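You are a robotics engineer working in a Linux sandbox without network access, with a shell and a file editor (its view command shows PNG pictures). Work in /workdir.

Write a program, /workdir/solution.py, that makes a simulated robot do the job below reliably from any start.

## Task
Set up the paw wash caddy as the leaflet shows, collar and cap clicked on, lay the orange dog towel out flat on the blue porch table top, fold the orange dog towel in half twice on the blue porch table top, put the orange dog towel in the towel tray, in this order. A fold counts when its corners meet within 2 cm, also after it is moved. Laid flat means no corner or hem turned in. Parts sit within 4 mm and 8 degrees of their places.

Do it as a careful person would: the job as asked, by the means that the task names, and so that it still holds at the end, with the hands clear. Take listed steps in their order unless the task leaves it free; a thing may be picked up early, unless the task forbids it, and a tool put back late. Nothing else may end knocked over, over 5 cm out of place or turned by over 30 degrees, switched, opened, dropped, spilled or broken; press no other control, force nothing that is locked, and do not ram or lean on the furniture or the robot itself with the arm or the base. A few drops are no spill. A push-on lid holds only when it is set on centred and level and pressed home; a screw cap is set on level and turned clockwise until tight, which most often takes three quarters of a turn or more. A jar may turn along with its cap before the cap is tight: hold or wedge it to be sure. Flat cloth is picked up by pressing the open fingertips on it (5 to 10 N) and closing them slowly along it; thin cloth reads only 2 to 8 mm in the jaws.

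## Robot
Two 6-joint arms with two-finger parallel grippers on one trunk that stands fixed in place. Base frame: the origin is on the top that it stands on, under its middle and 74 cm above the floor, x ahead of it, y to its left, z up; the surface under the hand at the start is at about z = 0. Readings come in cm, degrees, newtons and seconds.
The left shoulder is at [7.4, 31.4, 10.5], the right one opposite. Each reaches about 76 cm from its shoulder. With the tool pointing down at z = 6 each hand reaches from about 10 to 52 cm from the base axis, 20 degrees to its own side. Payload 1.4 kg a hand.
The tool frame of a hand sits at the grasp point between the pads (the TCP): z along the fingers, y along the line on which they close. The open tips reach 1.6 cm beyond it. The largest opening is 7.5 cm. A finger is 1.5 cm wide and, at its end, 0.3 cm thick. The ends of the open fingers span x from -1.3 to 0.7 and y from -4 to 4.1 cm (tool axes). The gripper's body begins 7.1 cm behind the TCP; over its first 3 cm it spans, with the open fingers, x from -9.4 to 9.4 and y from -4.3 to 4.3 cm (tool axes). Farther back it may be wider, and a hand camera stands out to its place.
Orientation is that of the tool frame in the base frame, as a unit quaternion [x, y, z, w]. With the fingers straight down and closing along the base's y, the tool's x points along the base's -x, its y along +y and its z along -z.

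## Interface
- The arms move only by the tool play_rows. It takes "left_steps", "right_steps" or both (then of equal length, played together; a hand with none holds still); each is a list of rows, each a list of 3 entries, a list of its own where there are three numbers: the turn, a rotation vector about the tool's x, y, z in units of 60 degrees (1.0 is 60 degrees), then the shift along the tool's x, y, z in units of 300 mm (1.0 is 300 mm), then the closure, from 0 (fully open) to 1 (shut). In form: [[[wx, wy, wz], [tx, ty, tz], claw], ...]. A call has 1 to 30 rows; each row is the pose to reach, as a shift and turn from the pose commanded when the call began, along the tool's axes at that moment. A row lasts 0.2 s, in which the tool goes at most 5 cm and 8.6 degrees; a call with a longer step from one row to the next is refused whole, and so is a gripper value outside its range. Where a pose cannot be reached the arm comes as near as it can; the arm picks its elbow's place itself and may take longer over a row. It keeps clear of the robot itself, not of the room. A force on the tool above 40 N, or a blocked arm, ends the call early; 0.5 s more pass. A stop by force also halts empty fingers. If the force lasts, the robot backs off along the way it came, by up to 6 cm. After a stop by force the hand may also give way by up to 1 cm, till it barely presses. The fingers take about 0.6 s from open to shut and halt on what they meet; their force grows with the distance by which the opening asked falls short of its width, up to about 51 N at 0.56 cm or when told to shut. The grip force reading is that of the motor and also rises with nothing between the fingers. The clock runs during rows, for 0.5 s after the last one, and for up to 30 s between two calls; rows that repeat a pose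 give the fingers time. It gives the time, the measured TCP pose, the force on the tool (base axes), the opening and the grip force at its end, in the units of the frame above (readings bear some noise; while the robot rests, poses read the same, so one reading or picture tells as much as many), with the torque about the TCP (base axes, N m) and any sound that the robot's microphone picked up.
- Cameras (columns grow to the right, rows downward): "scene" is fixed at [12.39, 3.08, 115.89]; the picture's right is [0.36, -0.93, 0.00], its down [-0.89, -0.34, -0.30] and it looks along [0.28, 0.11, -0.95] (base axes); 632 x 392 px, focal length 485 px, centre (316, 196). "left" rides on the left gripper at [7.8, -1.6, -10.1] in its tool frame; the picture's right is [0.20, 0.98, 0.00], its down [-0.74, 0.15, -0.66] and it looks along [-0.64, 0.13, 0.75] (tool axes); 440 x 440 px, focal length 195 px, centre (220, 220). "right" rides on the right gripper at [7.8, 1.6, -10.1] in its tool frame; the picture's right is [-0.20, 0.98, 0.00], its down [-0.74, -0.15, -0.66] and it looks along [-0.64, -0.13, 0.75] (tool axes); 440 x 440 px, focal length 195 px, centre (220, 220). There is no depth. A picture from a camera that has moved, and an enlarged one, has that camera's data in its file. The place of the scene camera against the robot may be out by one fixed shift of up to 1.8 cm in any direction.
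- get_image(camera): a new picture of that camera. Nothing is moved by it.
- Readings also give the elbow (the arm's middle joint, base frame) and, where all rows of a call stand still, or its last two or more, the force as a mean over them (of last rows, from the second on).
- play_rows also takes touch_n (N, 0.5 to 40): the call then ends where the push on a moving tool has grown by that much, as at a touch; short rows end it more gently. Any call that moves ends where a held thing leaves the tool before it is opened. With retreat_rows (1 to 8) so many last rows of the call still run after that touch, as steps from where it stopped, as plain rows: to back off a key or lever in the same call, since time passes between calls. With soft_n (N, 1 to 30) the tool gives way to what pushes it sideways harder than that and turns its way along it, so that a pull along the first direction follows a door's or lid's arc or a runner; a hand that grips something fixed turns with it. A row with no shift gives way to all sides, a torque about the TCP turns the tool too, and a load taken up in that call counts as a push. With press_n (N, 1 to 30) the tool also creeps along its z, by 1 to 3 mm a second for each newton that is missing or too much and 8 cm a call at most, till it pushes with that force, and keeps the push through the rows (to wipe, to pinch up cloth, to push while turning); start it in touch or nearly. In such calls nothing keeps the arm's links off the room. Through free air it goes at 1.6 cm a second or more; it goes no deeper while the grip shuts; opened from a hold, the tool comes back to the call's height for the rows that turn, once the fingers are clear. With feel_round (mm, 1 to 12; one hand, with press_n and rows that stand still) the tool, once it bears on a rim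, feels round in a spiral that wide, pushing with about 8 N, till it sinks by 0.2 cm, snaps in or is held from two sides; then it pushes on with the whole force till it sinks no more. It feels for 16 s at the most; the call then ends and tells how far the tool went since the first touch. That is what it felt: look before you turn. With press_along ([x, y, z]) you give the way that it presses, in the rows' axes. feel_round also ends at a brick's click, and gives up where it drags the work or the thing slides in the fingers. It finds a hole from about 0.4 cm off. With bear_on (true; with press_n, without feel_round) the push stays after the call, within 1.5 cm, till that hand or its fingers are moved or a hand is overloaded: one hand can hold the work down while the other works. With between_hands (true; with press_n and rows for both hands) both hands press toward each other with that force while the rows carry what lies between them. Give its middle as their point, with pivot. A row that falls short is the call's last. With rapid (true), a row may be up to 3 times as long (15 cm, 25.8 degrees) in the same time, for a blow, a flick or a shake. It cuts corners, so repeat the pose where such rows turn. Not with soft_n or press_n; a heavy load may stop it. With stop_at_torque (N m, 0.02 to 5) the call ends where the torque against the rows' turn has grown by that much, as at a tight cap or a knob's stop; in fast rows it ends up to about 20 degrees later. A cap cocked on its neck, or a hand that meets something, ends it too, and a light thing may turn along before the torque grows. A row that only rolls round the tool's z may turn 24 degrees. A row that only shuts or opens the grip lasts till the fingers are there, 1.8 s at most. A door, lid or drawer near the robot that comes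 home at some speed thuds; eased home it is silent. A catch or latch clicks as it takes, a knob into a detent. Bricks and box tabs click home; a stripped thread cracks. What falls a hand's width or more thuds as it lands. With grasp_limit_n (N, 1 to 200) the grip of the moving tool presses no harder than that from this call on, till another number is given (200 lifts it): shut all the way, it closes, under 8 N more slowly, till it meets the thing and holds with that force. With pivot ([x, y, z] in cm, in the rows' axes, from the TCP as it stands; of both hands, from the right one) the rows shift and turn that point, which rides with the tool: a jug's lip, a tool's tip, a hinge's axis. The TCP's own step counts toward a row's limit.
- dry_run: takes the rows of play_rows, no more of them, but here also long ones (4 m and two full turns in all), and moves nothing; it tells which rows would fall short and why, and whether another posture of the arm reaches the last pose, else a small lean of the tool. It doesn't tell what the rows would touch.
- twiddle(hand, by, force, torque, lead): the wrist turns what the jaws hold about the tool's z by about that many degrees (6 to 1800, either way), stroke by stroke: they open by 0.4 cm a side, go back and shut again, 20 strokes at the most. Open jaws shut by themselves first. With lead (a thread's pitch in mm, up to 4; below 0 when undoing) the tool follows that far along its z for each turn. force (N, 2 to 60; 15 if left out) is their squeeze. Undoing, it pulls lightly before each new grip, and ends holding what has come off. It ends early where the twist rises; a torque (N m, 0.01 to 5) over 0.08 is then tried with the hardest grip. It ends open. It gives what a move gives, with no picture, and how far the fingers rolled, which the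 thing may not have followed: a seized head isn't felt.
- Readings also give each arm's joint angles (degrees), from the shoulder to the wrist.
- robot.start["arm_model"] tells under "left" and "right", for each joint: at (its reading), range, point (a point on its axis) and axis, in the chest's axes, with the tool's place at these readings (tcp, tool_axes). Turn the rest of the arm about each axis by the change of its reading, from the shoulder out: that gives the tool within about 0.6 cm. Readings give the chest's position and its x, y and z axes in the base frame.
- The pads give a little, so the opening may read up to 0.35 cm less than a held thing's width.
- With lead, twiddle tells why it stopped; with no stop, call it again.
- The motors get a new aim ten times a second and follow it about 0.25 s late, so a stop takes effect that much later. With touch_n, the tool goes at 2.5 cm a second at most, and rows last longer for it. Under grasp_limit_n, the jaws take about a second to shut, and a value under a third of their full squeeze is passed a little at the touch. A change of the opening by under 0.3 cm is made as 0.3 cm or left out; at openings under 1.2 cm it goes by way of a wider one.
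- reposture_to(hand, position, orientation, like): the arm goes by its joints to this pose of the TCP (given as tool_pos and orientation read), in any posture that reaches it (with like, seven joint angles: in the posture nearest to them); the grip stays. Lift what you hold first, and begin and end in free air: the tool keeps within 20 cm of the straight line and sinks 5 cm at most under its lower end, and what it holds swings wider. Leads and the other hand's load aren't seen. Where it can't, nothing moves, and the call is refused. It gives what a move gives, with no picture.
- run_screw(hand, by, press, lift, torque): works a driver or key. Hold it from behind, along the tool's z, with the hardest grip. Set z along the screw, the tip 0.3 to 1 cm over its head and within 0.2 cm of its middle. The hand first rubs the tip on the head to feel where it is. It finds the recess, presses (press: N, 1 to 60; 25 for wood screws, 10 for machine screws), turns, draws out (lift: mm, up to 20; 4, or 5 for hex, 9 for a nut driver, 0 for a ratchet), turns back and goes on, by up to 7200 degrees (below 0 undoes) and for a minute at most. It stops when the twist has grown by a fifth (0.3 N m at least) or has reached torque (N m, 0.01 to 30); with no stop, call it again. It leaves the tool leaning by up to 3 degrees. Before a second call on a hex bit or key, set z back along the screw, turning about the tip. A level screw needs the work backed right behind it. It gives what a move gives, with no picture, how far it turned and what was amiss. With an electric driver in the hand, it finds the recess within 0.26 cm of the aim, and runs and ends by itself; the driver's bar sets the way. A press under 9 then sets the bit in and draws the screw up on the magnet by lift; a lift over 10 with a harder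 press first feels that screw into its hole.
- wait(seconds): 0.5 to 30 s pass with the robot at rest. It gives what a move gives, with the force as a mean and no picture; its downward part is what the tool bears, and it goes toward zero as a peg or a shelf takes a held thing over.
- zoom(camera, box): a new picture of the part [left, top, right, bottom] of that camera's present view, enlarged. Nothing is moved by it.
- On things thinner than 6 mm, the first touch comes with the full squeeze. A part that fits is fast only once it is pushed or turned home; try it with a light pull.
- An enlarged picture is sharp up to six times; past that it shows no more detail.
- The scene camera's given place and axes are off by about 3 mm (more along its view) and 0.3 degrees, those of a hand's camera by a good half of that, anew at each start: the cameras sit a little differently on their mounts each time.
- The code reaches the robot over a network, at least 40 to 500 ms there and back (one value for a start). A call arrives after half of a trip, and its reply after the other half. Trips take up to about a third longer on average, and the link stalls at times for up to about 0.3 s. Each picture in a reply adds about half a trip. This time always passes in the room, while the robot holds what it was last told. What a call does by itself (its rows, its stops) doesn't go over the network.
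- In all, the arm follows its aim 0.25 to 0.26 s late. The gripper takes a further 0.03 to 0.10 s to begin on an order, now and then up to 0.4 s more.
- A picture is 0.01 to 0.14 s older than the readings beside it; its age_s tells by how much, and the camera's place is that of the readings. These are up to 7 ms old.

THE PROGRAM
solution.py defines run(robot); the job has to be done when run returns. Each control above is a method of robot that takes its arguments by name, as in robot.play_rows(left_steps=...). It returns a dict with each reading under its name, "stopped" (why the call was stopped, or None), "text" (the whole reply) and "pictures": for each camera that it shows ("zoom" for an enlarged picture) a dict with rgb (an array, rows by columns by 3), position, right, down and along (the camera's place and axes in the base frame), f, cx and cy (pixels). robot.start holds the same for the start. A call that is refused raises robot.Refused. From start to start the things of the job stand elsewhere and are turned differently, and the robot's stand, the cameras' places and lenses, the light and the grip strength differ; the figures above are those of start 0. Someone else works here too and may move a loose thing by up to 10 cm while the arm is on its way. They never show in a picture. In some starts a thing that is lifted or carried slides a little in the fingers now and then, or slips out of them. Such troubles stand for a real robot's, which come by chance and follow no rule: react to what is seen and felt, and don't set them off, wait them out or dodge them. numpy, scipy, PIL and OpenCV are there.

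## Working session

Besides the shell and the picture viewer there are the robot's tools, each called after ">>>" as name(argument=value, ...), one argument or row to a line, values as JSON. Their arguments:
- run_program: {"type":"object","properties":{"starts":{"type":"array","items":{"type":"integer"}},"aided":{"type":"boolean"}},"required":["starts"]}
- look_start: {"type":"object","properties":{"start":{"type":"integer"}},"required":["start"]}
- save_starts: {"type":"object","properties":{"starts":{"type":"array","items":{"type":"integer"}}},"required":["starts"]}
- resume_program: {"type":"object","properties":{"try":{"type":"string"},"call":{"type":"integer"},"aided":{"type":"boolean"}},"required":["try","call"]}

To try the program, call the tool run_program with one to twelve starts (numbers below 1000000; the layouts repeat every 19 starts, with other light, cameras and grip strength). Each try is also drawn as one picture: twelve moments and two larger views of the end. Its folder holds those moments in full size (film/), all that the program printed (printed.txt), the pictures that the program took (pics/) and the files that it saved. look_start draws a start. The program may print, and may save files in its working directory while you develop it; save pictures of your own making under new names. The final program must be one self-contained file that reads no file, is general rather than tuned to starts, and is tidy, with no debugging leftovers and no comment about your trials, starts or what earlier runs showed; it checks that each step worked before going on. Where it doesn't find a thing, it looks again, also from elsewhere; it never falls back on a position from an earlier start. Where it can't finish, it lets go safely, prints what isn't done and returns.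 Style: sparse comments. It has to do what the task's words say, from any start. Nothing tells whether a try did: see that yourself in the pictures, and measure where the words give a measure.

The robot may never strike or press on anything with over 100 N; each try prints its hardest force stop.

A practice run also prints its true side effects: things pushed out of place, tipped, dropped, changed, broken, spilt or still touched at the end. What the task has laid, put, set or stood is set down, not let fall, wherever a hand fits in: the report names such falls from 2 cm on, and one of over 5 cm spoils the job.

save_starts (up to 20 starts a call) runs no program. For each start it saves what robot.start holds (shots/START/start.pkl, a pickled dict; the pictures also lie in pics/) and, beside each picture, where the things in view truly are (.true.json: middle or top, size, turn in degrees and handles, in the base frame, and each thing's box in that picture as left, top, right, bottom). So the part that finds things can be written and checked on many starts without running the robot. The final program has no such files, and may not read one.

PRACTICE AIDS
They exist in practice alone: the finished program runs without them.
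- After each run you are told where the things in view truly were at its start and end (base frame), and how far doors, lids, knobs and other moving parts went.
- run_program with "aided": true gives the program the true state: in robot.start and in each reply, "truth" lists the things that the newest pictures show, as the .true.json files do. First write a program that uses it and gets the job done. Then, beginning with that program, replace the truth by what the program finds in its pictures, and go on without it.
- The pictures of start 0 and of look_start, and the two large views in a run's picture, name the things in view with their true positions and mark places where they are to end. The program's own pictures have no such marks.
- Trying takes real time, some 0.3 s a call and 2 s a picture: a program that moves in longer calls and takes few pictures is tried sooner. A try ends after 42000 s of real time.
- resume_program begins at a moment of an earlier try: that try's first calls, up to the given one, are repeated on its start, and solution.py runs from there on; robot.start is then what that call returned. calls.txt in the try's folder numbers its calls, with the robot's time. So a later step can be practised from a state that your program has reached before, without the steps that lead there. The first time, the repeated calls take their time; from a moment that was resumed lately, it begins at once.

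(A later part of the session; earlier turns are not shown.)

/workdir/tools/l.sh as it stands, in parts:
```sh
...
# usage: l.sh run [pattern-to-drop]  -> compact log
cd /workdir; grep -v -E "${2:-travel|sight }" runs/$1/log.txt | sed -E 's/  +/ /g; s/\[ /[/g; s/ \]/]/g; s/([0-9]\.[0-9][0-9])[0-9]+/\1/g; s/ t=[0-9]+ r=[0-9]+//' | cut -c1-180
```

>>> run_program(
  starts=[154,155,156,157,158,159,160,161,162,163,164,165],
  aided=true,
)

```text
start 154: the program ran to its end; ended at 1766 s after 1038 calls; force stops 0; side effects: none; picture: runs/145_start154/film.png
truly, at the start (base frame, cm): paw washer middle [25.9, 12.1, 4.1], turned 2.0 degrees; paw soap middle [31.5, 32.7, 5.0], turned 131.0 degrees; paw balm stick middle [37.3, 16.5, 3.8], turned 30.0 degrees; mud brush middle [45.9, 17.1, 3.5], turned 145.0 degrees; bristle liner middle [24.3, 31.6, 4.5], turned 85.0 degrees; splash collar middle [53.5, 45.2, 1.4], turned 125.0 degrees; balm cap middle [40.5, 58.3, 1.1], turned -74.0 degrees; orange dog towel middle [39.3, -4.0, 2.3], its own corners [[42.2, -6.6, 0.4], [51.3, -1.4, 0.3], [44.8, -5.9, 2.0], [25.8, -17.2, 1.2]], 27% lying open; blue porch table top top [57.5, 0.0, 0.0], turned -180.0 degrees; tray top [40.0, -35.0, 0.4], turned -90.0 degrees; towel tray middle [40.0, -35.0, 1.5], turned -90.0 degrees; paw wash caddy middle [50.0, 29.5, 1.5], turned -90.0 degrees
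truly, at the end (base frame, cm): paw washer middle [53.3, 32.9, 4.6], turned 46.0 degrees; paw soap middle [54.3, 25.3, 5.5], turned 108.0 degrees; paw balm stick middle [46.4, 25.0, 4.3], turned 46.0 degrees; mud brush middle [45.6, 32.9, 4.0], turned 167.0 degrees; bristle liner middle [53.4, 32.9, 5.4], turned 44.0 degrees; splash collar middle [53.3, 32.9, 8.9], turned 111.0 degrees; balm cap middle [46.4, 25.0, 7.5], turned -119.0 degrees; orange dog towel middle [40.7, -33.8, 1.6], its own corners [[31.9, -40.6, 2.6], [30.5, -40.5, 1.8], [30.7, -40.1, 1.2], [30.7, -39.9, 0.7]], 26% lying open; blue porch table top top [57.5, 0.0, 0.0], turned -180.0 degrees; tray top [40.0, -35.0, 0.4], turned -90.0 degrees; towel tray middle [40.0, -35.0, 1.5], turned -90.0 degrees; paw wash caddy middle [50.2, 29.5, 1.5], turned -89.0 degrees
Folding the towel begins again after this: the corners of the fold do not meet
Folding the towel begins again after this: the corners of the fold do not meet
Folding the towel begins again after this: the corners of the fold do not meet
Folding the towel begins again after this: the corners of the fold do not meet
Folding the towel begins again after this: the corners of the fold do not meet
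Done: setting up the caddy, laying the towel flat, the first fold, the second fold, putting the towel in the tray

start 155: the program ran to its end; ended at 1675 s after 939 calls; force stops 0; side effects: none; picture: runs/145_start155/film.png
truly, at the start (base frame, cm): paw washer middle [35.2, 34.6, 4.1], turned 52.0 degrees; paw soap middle [30.8, 25.4, 5.0], turned -177.0 degrees; paw balm stick middle [34.9, 18.6, 3.8], turned -42.0 degrees; mud brush middle [26.9, 38.0, 3.5], turned 85.0 degrees; bristle liner middle [37.3, 10.0, 4.5], turned -123.0 degrees; splash collar middle [43.3, 43.8, 1.4], turned 8.0 degrees; balm cap middle [27.6, 30.7, 1.1], turned -114.0 degrees; orange dog towel middle [45.0, -1.4, 2.2], its own corners [[47.9, -4.6, 0.3], [57.4, 1.2, 0.3], [49.7, -1.9, 4.3], [31.8, -15.3, 1.2]], 28% lying open; blue porch table top top [57.5, 0.0, 0.0], turned -180.0 degrees; tray top [40.0, -35.0, 0.4], turned -90.0 degrees; towel tray middle [40.0, -35.0, 1.5], turned -90.0 degrees; paw wash caddy middle [50.0, 29.5, 1.5], turned -90.0 degrees; leaflet middle [74.1, 29.0, 13.3], turned -87.0 degrees
truly, at the end (base frame, cm): paw washer middle [53.2, 32.7, 4.6], turned 42.0 degrees; paw soap middle [54.2, 25.1, 5.5], turned 168.0 degrees; paw balm stick middle [46.1, 25.1, 4.3], turned -27.0 degrees; mud brush middle [45.3, 32.8, 4.0], turned 38.0 degrees; bristle liner middle [53.1, 32.7, 5.4], turned -87.0 degrees; splash collar middle [53.2, 32.7, 8.9], turned -9.0 degrees; balm cap middle [46.1, 25.1, 7.5], turned -154.0 degrees; orange dog towel middle [41.0, -33.8, 1.7], its own corners [[33.3, -40.9, 2.8], [32.2, -40.9, 2.3], [32.0, -41.0, 1.7], [32.6, -41.1, 1.1]], 26% lying open; blue porch table top top [57.5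, 0.0, 0.0], turned -180.0 degrees; tray top [40.0, -35.0, 0.4], turned -90.0 degrees; paw wash caddy middle [50.1, 29.5, 1.5], turned -90.0 degrees; towel tray middle [40.0, -35.0, 1.5], turned -90.0 degrees; leaflet middle [74.1, 29.0, 13.3], turned -87.0 degrees
Spreading the towel goes on after this: the fingers missed the towel
Folding the towel begins again after this: the corners of the fold do not meet
Folding the towel begins again after this: the fold is not straight
Done: setting up the caddy, laying the towel flat, the first fold, the second fold, putting the towel in the tray

start 156: the program ran to its end; ended at 1144 s after 674 calls; force stops 0; side effects: none; picture: runs/145_start156/film.png
truly, at the start (base frame, cm): paw washer middle [32.0, 25.2, 4.1], turned -89.0 degrees; paw soap middle [32.0, 7.6, 5.0], turned -179.0 degrees; paw balm stick middle [43.2, 9.4, 3.8], turned -41.0 degrees; mud brush middle [32.2, 38.1, 3.5], turned -168.0 degrees; bristle liner middle [34.8, 32.0, 4.5], turned 176.0 degrees; splash collar middle [45.3, 48.6, 1.4], turned -81.0 degrees; balm cap middle [38.2, 41.3, 1.1], turned 52.0 degrees; orange dog towel middle [47.0, 2.2, 2.3], its own corners [[51.4, -0.2, 0.3], [57.6, 9.7, 0.3], [50.7, 2.9, 4.2], [37.4, -12.6, 2.9]], 27% lying open; blue porch table top top [57.5, 0.0, 0.0], turned -180.0 degrees; tray top [40.0, -35.0, 0.4], turned -90.0 degrees; towel tray middle [40.0, -35.0, 1.5], turned -90.0 degrees; paw wash caddy middle [50.0, 29.5, 1.5], turned -90.0 degrees; leaflet middle [72.4, 21.9, 13.3], turned -89.0 degrees
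truly, at the end (base frame, cm): paw washer middle [53.2, 33.0, 4.6], turned -122.0 degrees; paw soap middle [54.3, 25.2, 5.5], turned -144.0 degrees; paw balm stick middle [46.1, 25.0, 4.3], turned 27.0 degrees; mud brush middle [45.5, 32.8, 4.0], turned 178.0 degrees; bristle liner middle [53.1, 33.0, 5.4], turned 178.0 degrees; splash collar middle [53.2, 33.0, 8.9], turned -102.0 degrees; balm cap middle [46.1, 25.0, 7.5], turned 26.0 degrees; orange dog towel middle [41.0, -34.6, 1.6], its own corners [[30.8, -40.4, 1.3], [31.2, -41.3, 0.7], [31.5, -40.5, 2.7], [30.6, -40.4, 1.8]], 26% lying open; blue porch table top top [57.5, 0.0, 0.0], turned -180.0 degrees; tray top [40.0, -35.0, 0.4], turned -90.0 degrees; paw wash caddy middle [50.2, 29.5, 1.5], turned -89.0 degrees; towel tray middle [40.0, -35.0, 1.5], turned -90.0 degrees
Spreading the towel goes on after this: the towel slipped out of the fingers
Spreading the towel goes on after this: the towel slipped out of the fingers
Done: setting up the caddy, laying the towel flat, the first fold, the second fold, putting the towel in the tray

start 157: the program ran to its end; ended at 198 s after 161 calls; force stops 0; side effects: none; picture: runs/145_start157/film.png
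truly, at the start (base frame, cm): paw washer middle [45.1, 16.4, 4.1], turned 170.0 degrees; paw soap middle [25.8, 9.4, 5.0], turned -90.0 degrees; paw balm stick middle [34.1, 25.6, 3.8], turned -173.0 degrees; mud brush middle [22.5, 56.5, 3.5], turned 172.0 degrees; bristle liner middle [36.5, 13.9, 4.5], turned 174.0 degrees; splash collar middle [41.2, 45.6, 1.4], turned -108.0 degrees; balm cap middle [27.9, 33.3, 1.1], turned 99.0 degrees; orange dog towel middle [41.3, 0.7, 2.2], its own corners [[44.5, -2.1, 0.6], [53.6, 2.4, 0.3], [45.4, -0.1, 3.0], [29.4, -13.2, 1.2]], 28% lying open; blue porch table top top [52.5, 0.0, 0.0], turned -180.0 degrees; tray top [35.0, -35.0, 0.4], turned -90.0 degrees; paw wash caddy middle [45.0, 29.5, 1.5], turned -90.0 degrees; towel tray middle [35.0, -35.0, 1.5], turned -90.0 degrees; leaflet middle [69.8, 22.8, 13.3], turned -75.0 degrees
truly, at the end (base frame, cm): paw washer middle [47.9, 32.9, 4.6], turned -173.0 degrees; paw soap middle [44.7, 27.4, 4.9], turned 56.0 degrees; paw balm stick middle [34.1, 25.6, 3.8], turned -173.0 degrees; bristle liner middle [47.9, 32.8, 5.4], turned -165.0 degrees; splash collar middle [47.9, 32.9, 8.9], turned -130.0 degrees; balm cap middle [27.9, 33.3, 1.1], turned 99.0 degrees; orange dog towel middle [41.3, 0.7, 2.2], its own corners [[44.5, -2.1, 0.6], [53.6, 2.4, 0.3], [45.4, -0.1, 3.0], [29.4, -13.2, 1.2]], 28% lying open; blue porch table top top [52.5, 0.0, 0.0], turned -180.0 degrees; tray top [35.0, -35.0, 0.4], turned -90.0 degrees; towel tray middle [35.0, -35.0, 1.5], turned -90.0 degrees; paw wash caddy middle [45.0, 29.5, 1.5], turned -90.0 degrees; leaflet middle [69.8, 22.8, 13.3], turned -75.0 degrees
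Fitting the soap goes on after this: the left hand cannot reach [51. 26. 14.]
Stopped: the left hand was stopped on its way: stopped in row 4 (left hand): the held thing left the tool; the commanded pose is now the measured one
Not done: setting up the caddy, laying the towel flat, the first fold, the second fold, putting the towel in the tray

start 158: the program ran to its end; ended at 6094 s after 3083 calls; force stops 0; side effects: none; picture: runs/145_start158/film.png
truly, at the start (base frame, cm): paw washer middle [28.8, 6.8, 4.1], turned 82.0 degrees; paw soap middle [32.3, 22.9, 5.0], turned -176.0 degrees; paw balm stick middle [28.1, 36.0, 3.8], turned -41.0 degrees; mud brush middle [37.9, 56.8, 3.5], turned 138.0 degrees; bristle liner middle [44.8, 17.1, 4.5], turned 93.0 degrees; splash collar middle [31.0, 44.6, 1.4], turned -93.0 degrees; balm cap middle [44.1, 45.2, 1.1], turned 156.0 degrees; orange dog towel middle [43.7, -0.2, 2.2], its own corners [[48.7, -1.5, 0.3], [53.8, 6.9, 0.3], [49.3, 1.4, 2.0], [39.4, -17.4, 0.4]], 28% lying open; blue porch table top top [57.5, 0.0, 0.0], turned -180.0 degrees; tray top [40.0, -35.0, 0.4], turned -90.0 degrees; towel tray middle [40.0, -35.0, 1.5], turned -90.0 degrees; paw wash caddy middle [50.0, 29.5, 1.5], turned -90.0 degrees
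truly, at the end (base frame, cm): paw washer middle [53.1, 32.8, 4.6], turned 131.0 degrees; paw soap middle [54.1, 25.3, 5.5], turned -168.0 degrees; paw balm stick middle [46.1, 25.1, 4.3], turned -73.0 degrees; mud brush middle [45.3, 32.8, 4.0], turned 104.0 degrees; bristle liner middle [53.2, 32.8, 5.4], turned 104.0 degrees; splash collar middle [53.1, 32.8, 8.9], turned -120.0 degrees; balm cap middle [46.1, 25.1, 7.5], turned 128.0 degrees; orange dog towel middle [43.5, 2.2, 0.8], its own corners [[26.6, -11.1, 0.7], [52.3, -20.3, 0.8], [39.6, 16.6, 0.3], [41.8, 19.3, 0.4]], 65% lying open; blue porch table top top [57.5, 0.0, 0.0], turned -180.0 degrees; tray top [40.0, -35.0, 0.4], turned -90.0 degrees; paw wash caddy middle [50.0, 29.5, 1.5], turned -90.0 degrees; towel tray middle [40.0, -35.0, 1.5], turned -90.0 degrees; leaflet middle [77.1, 26.7, 13.3], turned -85.0 degrees
Folding the towel begins again after this: the corners do not meet in the tray
Folding the towel begins again after this: the corners of the fold do not meet
Folding the towel begins again after this: the corners of the fold do not meet
Folding the towel begins again after this: the corners do not meet in the tray
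Spreading the towel goes on after this: the fingers missed the towel
Folding the towel begins again after this: the corners do not meet in the tray
Spreading the towel goes on after this: the towel slipped out of the fingers
Spreading the towel goes on after this: the fingers missed the towel
Folding the towel begins again after this: the corners do not meet in the tray
Folding the towel begins again after this: the corners of the fold do not meet
Folding the towel begins again after this: the corners do not meet in the tray
Folding the towel begins again after this: the corners of the fold do not meet
Folding the towel begins again after this: the corners do not meet in the tray
Folding the towel begins again after this: the corners of the fold do not meet
Folding the towel begins again after this: the corners of the fold do not meet
Spreading the towel goes on after this: the towel slipped out of the fingers
Folding the towel begins again after this: the corners do not meet in the tray
Stopped: lab time is up
Not done: laying the towel flat, the first fold, the second fold, putting the towel in the tray

start 159: the program ran to its end; ended at 6344 s after 3004 calls; force stops 0; side effects: none; picture: runs/145_start159/film.png
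truly, at the start (base frame, cm): paw washer middle [37.5, 13.5, 4.1], turned -61.0 degrees; paw soap middle [29.3, 29.3, 5.0], turned -107.0 degrees; paw balm stick middle [23.2, 35.7, 3.8], turned -153.0 degrees; mud brush middle [51.0, 46.2, 3.5], turned 173.0 degrees; bristle liner middle [29.8, 17.1, 4.5], turned -91.0 degrees; splash collar middle [29.0, 43.2, 1.4], turned 119.0 degrees; balm cap middle [36.3, 27.1, 1.1], turned 67.0 degrees; orange dog towel middle [39.3, 2.3, 2.3], its own corners [[41.1, -0.6, 0.3], [51.2, 4.8, 0.3], [43.4, 2.4, 4.2], [28.6, -11.6, 1.8]], 26% lying open; blue porch table top top [57.5, 0.0, 0.0], turned -180.0 degrees; tray top [40.0, -35.0, 0.4], turned -90.0 degrees; towel tray middle [40.0, -35.0, 1.5], turned -90.0 degrees; paw wash caddy middle [50.0, 29.5, 1.5], turned -90.0 degrees
truly, at the end (base frame, cm): paw washer middle [53.2, 32.8, 4.6], turned -3.0 degrees; paw soap middle [54.2, 25.2, 5.5], turned -130.0 degrees; paw balm stick middle [46.1, 25.0, 4.3], turned 137.0 degrees; mud brush middle [45.2, 32.7, 4.0], turned 158.0 degrees; bristle liner middle [53.3, 32.9, 5.4], turned -60.0 degrees; splash collar middle [53.2, 32.8, 8.9], turned 102.0 degrees; balm cap middle [46.1, 25.0, 7.5], turned 65.0 degrees; orange dog towel middle [40.9, -34.4, 1.6], its own corners [[31.5, -39.9, 2.6], [30.7, -39.6, 1.8], [30.6, -40.4, 1.2], [30.8, -40.7, 0.7]], 26% lying open; blue porch table top top [57.5, 0.0, 0.0], turned -180.0 degrees; tray top [40.0, -35.0, 0.4], turned -90.0 degrees; paw wash caddy middle [50.1, 29.5, 1.5], turned -89.0 degrees; towel tray middle [40.0, -35.0, 1.5], turned -90.0 degrees
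Spreading the towel goes on after this: the towel slipped out of the fingers
Spreading the towel goes on after this: the towel slipped out of the fingers
Spreading the towel goes on after this: the fingers missed the towel
Folding the towel begins again after this: the fold is not straight
Folding the towel begins again after this: the corners do not meet in the tray
Folding the towel begins again after this: the corners of the fold do not meet
Folding the towel begins again after this: the fingers missed the hem
Folding the towel begins again after this: the corners do not meet in the tray
Folding the towel begins again after this: the corners of the fold do not meet
Spreading the towel goes on after this: the towel slipped out of the fingers
Folding the towel begins again after this: the corners do not meet in the tray
Folding the towel begins again after this: the corners do not meet in the tray
Folding the towel begins again after this: the corners of the fold do not meet
Spreading the towel goes on after this: the towel slipped out of the fingers
Folding the towel begins again after this: the corners do not meet in the tray
Folding the towel begins again after this: the corners do not meet in the tray
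Done: setting up the caddy, laying the towel flat, the first fold, the second fold, putting the towel in the tray

start 160: the program ran to its end; ended at 6034 s after 2730 calls; force stops 0; side effects: none; picture: runs/145_start160/film.png
truly, at the start (base frame, cm): paw washer middle [29.6, 36.6, 4.1], turned 116.0 degrees; paw soap middle [26.7, 13.5, 5.0], turned -80.0 degrees; paw balm stick middle [53.1, 17.7, 3.8], turned 39.0 degrees; mud brush middle [54.9, 43.9, 3.5], turned 88.0 degrees; bristle liner middle [32.2, 25.1, 4.5], turned 146.0 degrees; splash collar middle [46.8, 47.0, 1.4], turned -30.0 degrees; balm cap middle [34.8, 51.2, 1.1], turned 0.0 degrees; orange dog towel middle [40.7, -4.8, 2.3], its own corners [[45.6, -6.3, 0.3], [50.5, 3.1, 0.3], [45.6, -3.2, 4.6], [35.5, -21.3, 1.9]], 26% lying open; blue porch table top top [57.5, 0.0, 0.0], turned -180.0 degrees; tray top [40.0, -35.0, 0.4], turned -90.0 degrees; towel tray middle [40.0, -35.0, 1.5], turned -90.0 degrees; paw wash caddy middle [50.0, 29.5, 1.5], turned -90.0 degrees
truly, at the end (base frame, cm): paw washer middle [52.9, 32.7, 4.6], turned 97.0 degrees; paw soap middle [54.0, 25.3, 5.5], turned -46.0 degrees; paw balm stick middle [45.9, 25.2, 4.3], turned 40.0 degrees; mud brush middle [45.3, 32.9, 4.0], turned 77.0 degrees; bristle liner middle [52.8, 32.8, 5.4], turned 166.0 degrees; splash collar middle [52.9, 32.7, 8.9], turned -14.0 degrees; balm cap middle [45.9, 25.2, 7.5], turned -43.0 degrees; orange dog towel middle [35.0, 0.3, 0.5], its own corners [[23.4, -20.4, 0.3], [50.9, -18.4, 0.4], [39.7, 20.1, 0.3], [28.8, 18.5, 1.3]], 88% lying open; blue porch table top top [57.5, 0.0, 0.0], turned -180.0 degrees; tray top [40.0, -35.0, 0.4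], turned -90.0 degrees; towel tray middle [40.0, -35.0, 1.5], turned -90.0 degrees; paw wash caddy middle [50.0, 29.5, 1.5], turned -90.0 degrees
Folding the towel begins again after this: the corners of the fold do not meet
Folding the towel begins again after this: the fold is not straight
Folding the towel begins again after this: the corners of the fold do not meet
Folding the towel begins again after this: the corners of the fold do not meet
Folding the towel begins again after this: the corners do not meet in the tray
Folding the towel begins again after this: the corners do not meet in the tray
Spreading the towel goes on after this: the fingers missed the towel
Spreading the towel goes on after this: the towel slipped out of the fingers
Folding the towel begins again after this: the corners of the fold do not meet
Folding the towel begins again after this: the towel does not lie folded in the tray
Folding the towel begins again after this: the corners do not meet in the tray
Folding the towel begins again after this: the corners of the fold do not meet
Spreading the towel goes on after this: the towel slipped out of the fingers
Stopped: lab time is up
Not done: laying the towel flat, the first fold, the second fold, putting the towel in the tray

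start 161: the program ran to its end; ended at 5864 s after 2887 calls; force stops 0; side effects: none; picture: runs/145_start161/film.png
truly, at the start (base frame, cm): paw washer middle [26.9, 17.6, 4.1], turned 14.0 degrees; paw soap middle [30.8, 28.3, 5.0], turned -26.0 degrees; paw balm stick middle [27.2, 35.5, 3.8], turned -86.0 degrees; mud brush middle [35.9, 49.8, 3.5], turned 65.0 degrees; bristle liner middle [33.9, 37.1, 4.5], turned 29.0 degrees; splash collar middle [41.3, 14.7, 1.4], turned -109.0 degrees; balm cap middle [36.0, 55.3, 1.1], turned 32.0 degrees; orange dog towel middle [45.0, -5.2, 2.2], its own corners [[49.2, -7.7, 0.3], [55.3, 0.5, 0.3], [50.0, -4.5, 4.6], [37.1, -21.6, 1.5]], 28% lying open; blue porch table top top [57.5, 0.0, 0.0], turned -180.0 degrees; tray top [40.0, -35.0, 0.4], turned -90.0 degrees; towel tray middle [40.0, -35.0, 1.5], turned -90.0 degrees; paw wash caddy middle [50.0, 29.5, 1.5], turned -90.0 degrees
truly, at the end (base frame, cm): paw washer middle [53.2, 32.6, 4.6], turned 26.0 degrees; paw soap middle [54.2, 25.3, 5.5], turned -47.0 degrees; paw balm stick middle [46.2, 25.1, 4.3], turned -126.0 degrees; mud brush middle [45.4, 32.8, 4.0], turned 35.0 degrees; bristle liner middle [53.1, 32.6, 5.4], turned -3.0 degrees; splash collar middle [53.2, 32.6, 8.9], turned -82.0 degrees; balm cap middle [46.2, 25.1, 7.5], turned -18.0 degrees; orange dog towel middle [40.3, -0.5, 0.3], its own corners [[55.6, 18.5, 0.3], [28.7, 21.4, 0.3], [25.7, -19.9, 0.5], [52.3, -22.4, 0.3]], 99% lying open; blue porch table top top [57.5, 0.0, 0.0], turned -180.0 degrees; tray top [40.0, -35.2, 0.4], turned -90.0 degrees; paw wash caddy middle [50.1, 29.5, 1.5], turned -90.0 degrees; towel tray middle [40.0,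 -35.2, 1.5], turned -90.0 degrees; leaflet middle [77.7, 19.6, 13.3], turned -91.0 degrees
Folding the towel begins again after this: the corners of the fold do not meet
Folding the towel begins again after this: the corners do not meet in the tray
Spreading the towel goes on after this: the towel slipped out of the fingers
Folding the towel begins again after this: the corners of the fold do not meet
Folding the towel begins again after this: the corners do not meet in the tray
Spreading the towel goes on after this: the towel slipped out of the fingers
Folding the towel begins again after this: the corners of the fold do not meet
Folding the towel begins again after this: the corners of the fold do not meet
Folding the towel begins again after this: the corners of the fold do not meet
Spreading the towel goes on after this: the towel slipped out of the fingers
Spreading the towel goes on after this: the towel slipped out of the fingers
Folding the towel begins again after this: the corners of the fold do not meet
Folding the towel begins again after this: the corners do not meet in the tray
Spreading the towel goes on after this: the towel slipped out of the fingers
Folding the towel begins again after this: the fold is not straight
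Folding the towel begins again after this: the corners do not meet in the tray
Stopped: lab time is up
Not done: laying the towel flat, the first fold, the second fold, putting the towel in the tray

start 162: the program ran to its end; ended at 6663 s after 2884 calls; force stops 0; side effects: none; picture: runs/145_start162/film.png
truly, at the start (base frame, cm): paw washer middle [32.6, 27.6, 4.1], turned -110.0 degrees; paw soap middle [30.5, 18.6, 5.0], turned -151.0 degrees; paw balm stick middle [43.9, 9.7, 3.8], turned 4.0 degrees; mud brush middle [23.3, 20.6, 3.5], turned 19.0 degrees; bristle liner middle [31.7, 37.0, 4.5], turned 178.0 degrees; splash collar middle [43.8, 45.5, 1.4], turned -131.0 degrees; balm cap middle [28.9, 42.9, 1.1], turned -38.0 degrees; orange dog towel middle [46.2, 2.2, 2.3], its own corners [[49.8, 0.7, 0.3], [54.5, 10.8, 0.3], [49.2, 4.8, 5.5], [42.4, -12.4, 0.3]], 25% lying open; blue porch table top top [57.5, 0.0, 0.0], turned -180.0 degrees; tray top [40.0, -35.0, 0.4], turned -90.0 degrees; towel tray middle [40.0, -35.0, 1.5], turned -90.0 degrees; paw wash caddy middle [50.0, 29.5, 1.5], turned -90.0 degrees; leaflet middle [74.1, 32.7, 13.3], turned -99.0 degrees
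truly, at the end (base frame, cm): paw washer middle [53.1, 32.9, 4.6], turned -103.0 degrees; paw soap middle [54.1, 25.1, 5.5], turned -153.0 degrees; paw balm stick middle [46.0, 25.0, 4.3], turned 76.0 degrees; mud brush middle [45.4, 32.8, 4.0], turned 21.0 degrees; bristle liner middle [53.1, 32.8, 5.4], turned 163.0 degrees; splash collar middle [53.1, 32.9, 8.9], turned -150.0 degrees; balm cap middle [46.0, 25.0, 7.5], turned -75.0 degrees; orange dog towel middle [39.0, 1.2, 0.4], its own corners [[26.4, 22.2, 0.3], [47.8, 11.2, 0.3], [53.0, -18.9, 0.3], [25.9, -19.3, 0.3]], 93% lying open; blue porch table top top [57.5, 0.0, 0.0], turned -180.0 degrees; tray top [40.0, -35.0, 0.4], turned -90.0 degrees; paw wash caddy middle [50.0, 29.5, 1.5], turned -90.0 degrees; towel tray middle [40.0, -35.0, 1.5], turned -90.0 degrees; leaflet middle [74.1, 32.7, 13.3], turned -99.0 degrees
Folding the towel begins again after this: the fold is not straight
Folding the towel begins again after this: the fold is not straight
Folding the towel begins again after this: the fold is not straight
Folding the towel begins again after this: the fold is not straight
Folding the towel begins again after this: the fold is not straight
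Folding the towel begins again after this: the fold is not straight
Folding the towel begins again after this: the fold is not straight
Folding the towel begins again after this: the fold is not straight
Folding the towel begins again after this: the fold is not straight
Folding the towel begins again after this: the fold is not straight
Spreading the towel goes on after this: the towel slipped out of the fingers
Folding the towel begins again after this: the fold is not straight
Folding the towel begins again after this: the fold is not straight
Folding the towel begins again after this: the fold is not straight
Stopped: lab time is up
Not done: laying the towel flat, the first fold, the second fold, putting the towel in the tray

start 163: the program ran to its end; ended at 5953 s after 2965 calls; force stops 0; side effects: none; picture: runs/145_start163/film.png
truly, at the start (base frame, cm): paw washer middle [41.4, 15.8, 4.1], turned -104.0 degrees; paw soap middle [28.0, 37.0, 5.0], turned -48.0 degrees; paw balm stick middle [30.8, 8.4, 3.8], turned -162.0 degrees; mud brush middle [30.3, 44.5, 3.5], turned 147.0 degrees; bristle liner middle [24.3, 27.3, 4.5], turned -81.0 degrees; splash collar middle [50.2, 50.4, 1.4], turned -28.0 degrees; balm cap middle [26.8, 19.2, 1.1], turned 136.0 degrees; orange dog towel middle [48.2, -3.1, 2.2], its own corners [[52.0, -6.0, 0.3], [58.7, 4.5, 0.3], [52.3, -2.2, 3.8], [43.6, -17.4, 0.3]], 27% lying open; blue porch table top top [57.5, 0.0, 0.0], turned -180.0 degrees; tray top [40.0, -35.0, 0.4], turned -90.0 degrees; towel tray middle [40.0, -35.0, 1.5], turned -90.0 degrees; paw wash caddy middle [50.0, 29.5, 1.5], turned -90.0 degrees
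truly, at the end (base frame, cm): paw washer middle [53.2, 33.0, 4.6], turned -106.0 degrees; paw soap middle [54.1, 25.3, 5.5], turned -101.0 degrees; paw balm stick middle [46.2, 25.1, 4.3], turned -128.0 degrees; mud brush middle [45.4, 32.8, 4.0], turned 120.0 degrees; bristle liner middle [53.2, 32.9, 5.4], turned -107.0 degrees; splash collar middle [53.2, 33.0, 8.9], turned -50.0 degrees; balm cap middle [46.2, 25.1, 7.5], turned 148.0 degrees; orange dog towel middle [40.4, -34.1, 1.8], its own corners [[31.5, -40.8, 0.8], [32.4, -41.0, 1.4], [32.7, -41.7, 2.0], [32.2, -40.8, 2.8]], 25% lying open; blue porch table top top [57.5, 0.0, 0.0], turned -180.0 degrees; tray top [40.0, -35.0, 0.4], turned -90.0 degrees; towel tray middle [40.0, -35.0, 1.5], turned -90.0 degrees; paw wash caddy middle [50.0, 29.5, 1.5], turned -90.0 degrees
Fitting the washer goes on after this: a part was moved
Folding the towel begins again after this: the corners do not meet in the tray
Folding the towel begins again after this: the corners do not meet in the tray
Folding the towel begins again after this: the corners of the fold do not meet
Spreading the towel goes on after this: the towel slipped out of the fingers
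Folding the towel begins again after this: the corners do not meet in the tray
Folding the towel begins again after this: the corners of the fold do not meet
Folding the towel begins again after this: the corners do not meet in the tray
Folding the towel begins again after this: the corners of the fold do not meet
Folding the towel begins again after this: the corners of the fold do not meet
Folding the towel begins again after this: the corners do not meet in the tray
Folding the towel begins again after this: the corners of the fold do not meet
Folding the towel begins again after this: the corners of the fold do not meet
Spreading the towel goes on after this: the towel slipped out of the fingers
Spreading the towel goes on after this: the towel slipped out of the fingers
Folding the towel begins again after this: the corners do not meet in the tray
Done: setting up the caddy, laying the towel flat, the first fold, the second fold, putting the towel in the tray

start 164: the program ran to its end; ended at 760 s after 515 calls; force stops 0; side effects: none; picture: runs/145_start164/film.png
truly, at the start (base frame, cm): paw washer middle [32.3, 5.9, 4.1], turned 176.0 degrees; paw soap middle [25.3, 29.3, 5.0], turned 2.0 degrees; paw balm stick middle [34.9, 15.8, 3.8], turned -2.0 degrees; mud brush middle [31.0, 33.1, 3.5], turned 152.0 degrees; bristle liner middle [37.9, 29.0, 4.5], turned -98.0 degrees; splash collar middle [44.6, 49.1, 1.4], turned -167.0 degrees; balm cap middle [35.0, 52.1, 1.1], turned 51.0 degrees; orange dog towel middle [42.3, -0.8, 2.2], its own corners [[48.3, -0.3, 0.3], [51.7, 8.2, 0.3], [46.1, 0.0, 6.0], [32.0, -15.2, 2.3]], 26% lying open; blue porch table top top [57.5, 0.0, 0.0], turned -180.0 degrees; tray top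 [40.0, -35.0, 0.4], turned -90.0 degrees; towel tray middle [40.0, -35.0, 1.5], turned -90.0 degrees; paw wash caddy middle [50.0, 29.5, 1.5], turned -90.0 degrees
truly, at the end (base frame, cm): paw washer middle [53.3, 32.8, 4.6], turned -136.0 degrees; paw soap middle [54.3, 25.3, 5.5], turned -53.0 degrees; paw balm stick middle [46.2, 24.9, 4.3], turned 18.0 degrees; mud brush middle [45.4, 32.8, 4.0], turned 138.0 degrees; bristle liner middle [53.3, 32.9, 5.4], turned -110.0 degrees; splash collar middle [53.3, 32.8, 8.9], turned 171.0 degrees; balm cap middle [46.2, 24.9, 7.5], turned 6.0 degrees; orange dog towel middle [40.6, -34.5, 1.6], its own corners [[31.6, -40.9, 2.7], [30.2, -40.7, 1.8], [30.6, -40.6, 1.2], [30.9, -40.8, 0.7]], 26% lying open; blue porch table top top [57.5, 0.0, 0.0], turned -180.0 degrees; tray top [40.0, -35.0, 0.4], turned -90.0 degrees; paw wash caddy middle [50.2, 29.4, 1.5], turned -89.0 degrees; towel tray middle [40.0, -35.0, 1.5], turned -90.0 degrees; leaflet middle [70.9, 18.2, 13.3], turned -88.0 degrees
Done: setting up the caddy, laying the towel flat, the first fold, the second fold, putting the towel in the tray

start 165: the program ran to its end; ended at 4393 s after 1711 calls; force stops 0; side effects: none; picture: runs/145_start165/film.png
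truly, at the start (base frame, cm): paw washer middle [35.0, 18.2, 4.1], turned -166.0 degrees; paw soap middle [34.2, 9.9, 5.0], turned 145.0 degrees; paw balm stick middle [25.1, 20.5, 3.8], turned -127.0 degrees; mud brush middle [39.0, 36.3, 3.5], turned 163.0 degrees; bristle liner middle [32.5, 31.2, 4.5], turned 99.0 degrees; splash collar middle [31.5, 44.2, 1.4], turned -4.0 degrees; balm cap middle [32.3, 52.9, 1.1], turned -130.0 degrees; orange dog towel middle [40.1, -4.9, 2.1], its own corners [[45.3, -5.2, 0.3], [49.5, 2.1, 0.3], [46.1, -5.8, 2.7], [35.3, -22.7, 0.3]], 29% lying open; blue porch table top top [57.5, 0.0, 0.0], turned -180.0 degrees; tray top [40.0, -35.0, 0.4], turned -90.0 degrees; towel tray middle [40.0, -35.0, 1.5], turned -90.0 degrees; paw wash caddy middle [50.0, 29.5, 1.5], turned -90.0 degrees
truly, at the end (base frame, cm): paw washer middle [53.5, 32.7, 4.6], turned 144.0 degrees; paw soap middle [54.6, 25.1, 5.5], turned 174.0 degrees; paw balm stick middle [46.6, 25.0, 4.3], turned -131.0 degrees; mud brush middle [45.8, 32.5, 4.0], turned 157.0 degrees; bristle liner middle [53.6, 32.7, 5.4], turned 102.0 degrees; splash collar middle [53.5, 32.7, 8.9], turned -28.0 degrees; balm cap middle [46.6, 25.0, 7.5], turned -179.0 degrees; orange dog towel middle [35.6, -0.8, 0.3], its own corners [[20.9, -20.2, 0.3], [48.2, -22.3, 0.3], [49.5, 19.3, 0.7], [22.7, 19.8, 0.3]], 99% lying open; blue porch table top top [57.5, 0.0, 0.0], turned -180.0 degrees; tray top [40.0, -35.0, 0.4], turned -90.0 degrees; towel tray middle [40.0, -35.0, 1.5], turned -90.0 degrees; paw wash caddy middle [50.4, 29.4, 1.5], turned -89.0 degrees
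Fitting the washer goes on after this: a part was moved
Spreading the towel goes on after this: the fingers missed the towel
Spreading the towel goes on after this: the towel slipped out of the fingers
Spreading the towel goes on after this: play_rows was refused: row 1 steps farther than a row can; nothing moved
Stopped: the towel does not lie flat
Not done: laying the towel flat, the first fold, the second fold, putting the towel in the tray
```

```bash
cd /workdir; cp -r src lab/src_ctx19; for s in 158 160; do echo == $s; grep -E "TOWEL (flat)|A-B|STACK|FAILED" runs/145_start$s/log.txt | sed -E 's/STACK \[.*\]\] /STACK /; s/TOWEL flat.*/FLAT/; s/ t=[0-9]+ r=[0-9]+//' | cut -c1-150; done
```

```text
== 158
[370] FLAT
[404]    A-B [-0.4  1.4] D-C [0.5 0.1]
[415] STACK [0.51 0.48] breadth 1.24 views 5 shift 2.0
[431] STACK [0.45 0.32] breadth 0.51 views 7 shift 4.0
[457]    A-B [-0.7  1. ] D-C [0.5 0.2] B-C [1.  0.1] A-D [-0.2  0.9] max 1.22
[470] STACK [0.48 0.46 0.41 0.29] breadth 1.17 views 6 shift 4.0
[497]    A-B [1.3 0. ] D-C [ 0.7 -1.3] B-C [ 0.5 -0.7] A-D [1.1 0.6] max 1.93
[516] STACK [0.52 0.45 0.44 0.32] breadth 1.97 views 9 shift 6.0
[517] FAILED the corners do not meet in the tray
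[577] FLAT
[610]    A-B [-0.2  0.1] D-C [ 0.6 -2.2]
[621] STACK [0.5  0.46] breadth 2.28 views 5 shift 3.0
[621] FAILED the corners of the fold do not meet
[887] FLAT
[920]    A-B [ 0.4 -0.1] D-C [ 1.2 -1.7]
[931] STACK [0.52 0.19] breadth 2.2 views 5 shift 4.0
[931] FAILED the corners of the fold do not meet
[965] FLAT
[999]    A-B [ 0.5 -0.2] D-C [-0.5  0.9]
[1010] STACK [0.49 0.44] breadth 1.08 views 5 shift 3.0
[1026] STACK [0.24 0.12] breadth 0.14 views 7 shift 29.0
[1052]    A-B [ 0.2 -0.1] D-C [0.2 1. ] B-C [-0.4 -0.1] A-D [-0.4 -1.2] max 1.26
[1065] STACK [0.51 0.49 0.45 0.35] breadth 1.33 views 6 shift 2.0
[1092]    A-B [ 0.7 -0.8] D-C [ 2.8 -1.1] B-C [-0.9  0.8] A-D [-3.   1.1] max 4.16
[1113] STACK [0.48 0.46 0.38 0.2 ] breadth 3.54 views 10 shift 9.0
[1114] FAILED the corners do not meet in the tray
[1366] FAILED the fingers missed the towel
[1485] FLAT
[1519]    A-B [-0.3 -0.5] D-C [ 0.7 -1.6]
[1530] STACK [0.47 0.45] breadth 1.62 views 5 shift 8.0
[1546] STACK [0.32 0.14] breadth 0.58 views 7 shift 36.0
[1572]    A-B [-0.2 -0.6] D-C [ 0.7 -1.2] B-C [ 0.9 -0.6] A-D [0. 0.] max 1.39
[1585] STACK [0.44 0.35 0.35 0.3 ] breadth 1.48 views 6 shift 4.0
[1612]    A-B [-1.9  0.5] D-C [-1.1 -0.2] B-C [ 1.  -0.9] A-D [ 0.2 -0.2] max 2.21
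[1631] STACK [0.51 0.33 0.33 0.3 ] breadth 2.21 views 9 shift 7.0
[1632] FAILED the corners do not meet in the tray
[1664] FAILED the towel slipped out of the fingers
[1699] FAILED the fingers missed the towel
[1770] FLAT
[1803]    A-B [-0.1 -0.1] D-C [ 0.4 -1.2]
[1814] STACK [0.52 0.51] breadth 1.36 views 5 shift 3.0
[1830] STACK [0.48 0.26] breadth 0.1 views 7 shift 4.0
[1857]    A-B [-0.1  0.1] D-C [ 0.3 -1.2] B-C [-0.3 -1.4] A-D [-0.7 -0.1] max 1.43
[1868] STACK [0.49 0.46 0.43 0.37] breadth 1.46 views 5 shift 4.0
[1895]    A-B [-0.7  1.9] D-C [-1.2  0.4] B-C [-0.3 -1.6] A-D [ 0.2 -0.1] max 2.19
[1914] STACK [0.5  0.47 0.33 0.27] breadth 2.24 views 9 shift 5.0
[1915] FAILED the corners do not meet in the tray
[2033] FLAT
[2067]    A-B [-2.3  1.5] D-C [-0.8  0.8]
[2078] STACK [0.5  0.39] breadth 2.66 views 5 shift 4.0
[2078] FAILED the corners of the fold do not meet
[2165] FLAT
[2198]    A-B [ 0.5 -1. ] D-C [0. 0.]
[2209] STACK [0.49 0.48] breadth 0.98 views 5 shift 4.0
[2225] STACK [0.46 0.21] breadth 0.28 views 7 shift 8.0
[2251]    A-B [ 0.4 -1.3] D-C [ 0.3 -0.1] B-C [0.8 1.6] A-D [0.9 0.4] max 1.79
[2264] STACK [0.5  0.44 0.36 0.32] breadth 1.71 views 6 shift 2.0
[2291]    A-B [-2. -1.] D-C [-1.2  1.1] B-C [2.3 0.7] A-D [ 1.5 -1.4] max 3.52
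[2312] STACK [0.46 0.46 0.42 0.18] breadth 3.13 views 10 shift 8.0
[2313] FAILED the corners do not meet in the tray
[2396] FLAT
[2429]    A-B [-0.3 -1.1] D-C [ 1.9 -1.7]
[2440] STACK [0.49 0.2 ] breadth 2.56 views 5 shift 9.0
[2440] FAILED the corners of the fold do not meet
[2459] FLAT
[2492]    A-B [-0.1  0.4] D-C [-0.8  1.7]
[2503] STACK [0.5  0.49] breadth 1.97 views 5 shift 4.0
[2519] STACK [0.33 0.15] breadth 0.22 views 7 shift 36.0
[2545]    A-B [-0.1  0.4] D-C [-0.1  1. ] B-C [-0.3 -0.1] A-D [-0.3 -0.7] max 1.12
[2558] STACK [0.55 0.4  0.39 0.22] breadth 1.14 views 6 shift 5.0
[2585]    A-B [ 1.3 -0.5] D-C [ 1.7 -0.7] B-C [-0.4  0.7] A-D [-0.8  0.9] max 2.52
[2604] STACK [0.52 0.5  0.44 0.19] breadth 2.52 views 9 shift 6.0
[2605] FAILED the corners do not meet in the tray
[2663] FLAT
[2696]    A-B [-0.7  2. ] D-C [0.5 0.3]
[2707] STACK [0.52 0.5 ] breadth 2.09 views 5 shift 3.0
[2707] FAILED the corners of the fold do not meet
[2748] FLAT
[2781]    A-B [ 0.9 -1.8] D-C [-0.1 -0.4]
[2792] STACK [0.55 0.49] breadth 2.15 views 5 shift 5.0
[2792] FAILED the corners of the fold do not meet
[2837] FAILED the towel slipped out of the fingers
[2883] FLAT
[2917]    A-B [ 0.5 -1.2] D-C [0.1 0. ]
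[2928] STACK [0.5  0.47] breadth 1.34 views 5 shift 4.0
[2944] STACK [0.36 0.16] breadth 0.2 views 7 shift 6.0
[2970]    A-B [ 0.6 -1. ] D-C [ 0.1 -0.1] B-C [0.5 0.7] A-D [ 1.  -0.2] max 1.17
[2983] STACK [0.52 0.5  0.4  0.18] breadth 1.17 views 6 shift 5.0
[3010]    A-B [-0.6 -0.2] D-C [ 0.9 -0.8] B-C [ 1.6 -1.2] A-D [ 0.1 -0.6] max 2.0
[3029] STACK [0.55 0.43 0.4  0.35] breadth 2.0 views 9 shift 7.0
[3030] FAILED the corners do not meet in the tray
== 160
[475] FLAT
[508]    A-B [ 0.3 -0.3] D-C [ 0.3 -0.4]
[519] STACK [0.46 0.43] breadth 0.57 views 5 shift 5.0
[535] STACK [0.4  0.11] breadth 0.22 views 7 shift 8.0
[562]    A-B [-1.4 -3. ] D-C [ 0.4 -0.3] B-C [1.3 1.7] A-D [-0.5 -1. ] max 3.31
[573] STACK [0.53 0.4  0.37 0.24] breadth 3.13 views 5 shift 10.0
[573] FAILED the corners of the fold do not meet
[638] FLAT
[671]    A-B [-0.6  0.2] D-C [0.1 1.2]
[684] STACK [0.48 0.39] breadth 1.3 views 6 shift 9.0
[700] STACK [0.44 0.3 ] breadth 0.63 views 7 shift 9.0
[726]    A-B [-0.6  0.1] D-C [1.3 2.3] B-C [-0.3  0.7] A-D [-2.2 -1.5] max 2.66
[726] FAILED the fold is not straight
[861] FLAT
[895]    A-B [-0.3  0. ] D-C [ 0.4 -2. ]
[906] STACK [0.56 0.44] breadth 2.02 views 5 shift 3.0
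[906] FAILED the corners of the fold do not meet
[974] FLAT
[1011]    A-B [-0.2 -0.1] D-C [ 1.4 -1.7]
[1024] STACK [0.5 0.2] breadth 2.27 views 6 shift 6.0
[1024] FAILED the corners of the fold do not meet
[1091] FLAT
[1127]    A-B [ 0.2 -0.3] D-C [ 0.7 -1.8]
[1138] STACK [0.5 0.5] breadth 1.9 views 5 shift 6.0
[1154] STACK [0.37 0.06] breadth 2.25 views 7 shift 16.0
[1180]    A-B [ 0.1 -0.4] D-C [ 0.3 -0.5] B-C [-0.6 -0.2] A-D [-0.8 -0.1] max 0.95
[1193] STACK [0.48 0.38 0.29 0.15] breadth 0.85 views 6 shift 7.0
[1221]    A-B [-1.3 -0.2] D-C [-0.3  0.2] B-C [0.9 1. ] A-D [-0.1  0.6] max 1.44
[1242] STACK [0.39 0.35 0.27 0.14] breadth 0.85 views 10 shift 17.0
[1243] FAILED the corners do not meet in the tray
[1332] FLAT
[1368]    A-B [-0.3  1.8] D-C [-0.3  0.1]
[1379] STACK [0.52 0.44] breadth 1.92 views 5 shift 6.0
[1395] STACK [0.43 0.16] breadth 0.32 views 7 shift 10.0
[1422]    A-B [0.  0.2] D-C [-0.1  0.1] B-C [0.9 0.8] A-D [1.  0.9] max 1.35
[1433] STACK [0.51 0.46 0.44 0.44] breadth 1.36 views 5 shift 8.0
[1461]    A-B [ 2.2 -1.2] D-C [-0.8  0.4] B-C [ 0.7 -1.1] A-D [ 3.7 -2.7] max 4.58
[1482] STACK [0.39 0.36 0.31 0.21] breadth 4.22 views 10 shift 12.0
[1483] FAILED the corners do not meet in the tray
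[1548] FAILED the fingers missed the towel
[1629] FAILED the towel slipped out of the fingers
[1755] FLAT
[1788]    A-B [ 0.1 -0.2] D-C [-0.1  0.9]
[1799] STACK [0.56 0.5 ] breadth 1.0 views 5 shift 6.0
[1815] STACK [0.4  0.21] breadth 0.42 views 7 shift 21.0
[1841]    A-B [ 0.  -0.2] D-C [0.6 1.9] B-C [-0.3  0.2] A-D [-0.9 -1.9] max 2.1
[1854] STACK [0.5  0.44 0.43 0.3 ] breadth 2.15 views 6 shift 7.0
[1854] FAILED the corners of the fold do not meet
[2062] FLAT
[2097]    A-B [-1.5  1.4] D-C [0.  0.9]
[2108] STACK [0.48 0.47] breadth 1.98 views 5 shift 35.0
[2124] STACK [0.23 0.05] breadth 0.32 views 7 shift 36.0
[2150]    A-B [-1.2  0.4] D-C [-0.1  0.9] B-C [1.5 0.5] A-D [0.4 0. ] max 1.65
[2161] STACK [0.53 0.45 0.44 0.18] breadth 1.52 views 5 shift 8.0
[2189]    A-B [0.3 0.5] D-C [-0.6  0.4] B-C [ 1.1 -0.6] A-D [ 2.  -0.5] max 2.06
[2189] FAILED the towel does not lie folded in the tray
[2300] FLAT
[2333]    A-B [ 0.6 -1.3] D-C [ 0.3 -0.1]
[2344] STACK [0.54 0.48] breadth 1.57 views 5 shift 6.0
[2360] STACK [0.42 0.19] breadth 0.4 views 7 shift 5.0
[2386]    A-B [ 0.2 -0.8] D-C [ 0.5 -0.1] B-C [0.8 0.2] A-D [ 0.5 -0.5] max 1.17
[2397] STACK [0.49 0.47 0.25 0.16] breadth 2.98 views 5 shift 8.0
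[2425]    A-B [0.  0.3] D-C [ 0.8 -0.8] B-C [ 1.4 -2.3] A-D [ 0.6 -1.2] max 2.69
[2446] STACK [0.44 0.36 0.34 0.31] breadth 2.61 views 10 shift 8.0
[2447] FAILED the corners do not meet in the tray
[2549] FLAT
[2583]    A-B [ 0.4 -0.6] D-C [ 1.5 -1.3]
[2594] STACK [0.48 0.24] breadth 2.05 views 5 shift 5.0
[2594] FAILED the corners of the fold do not meet
[2606] FAILED the towel slipped out of the fingers
```

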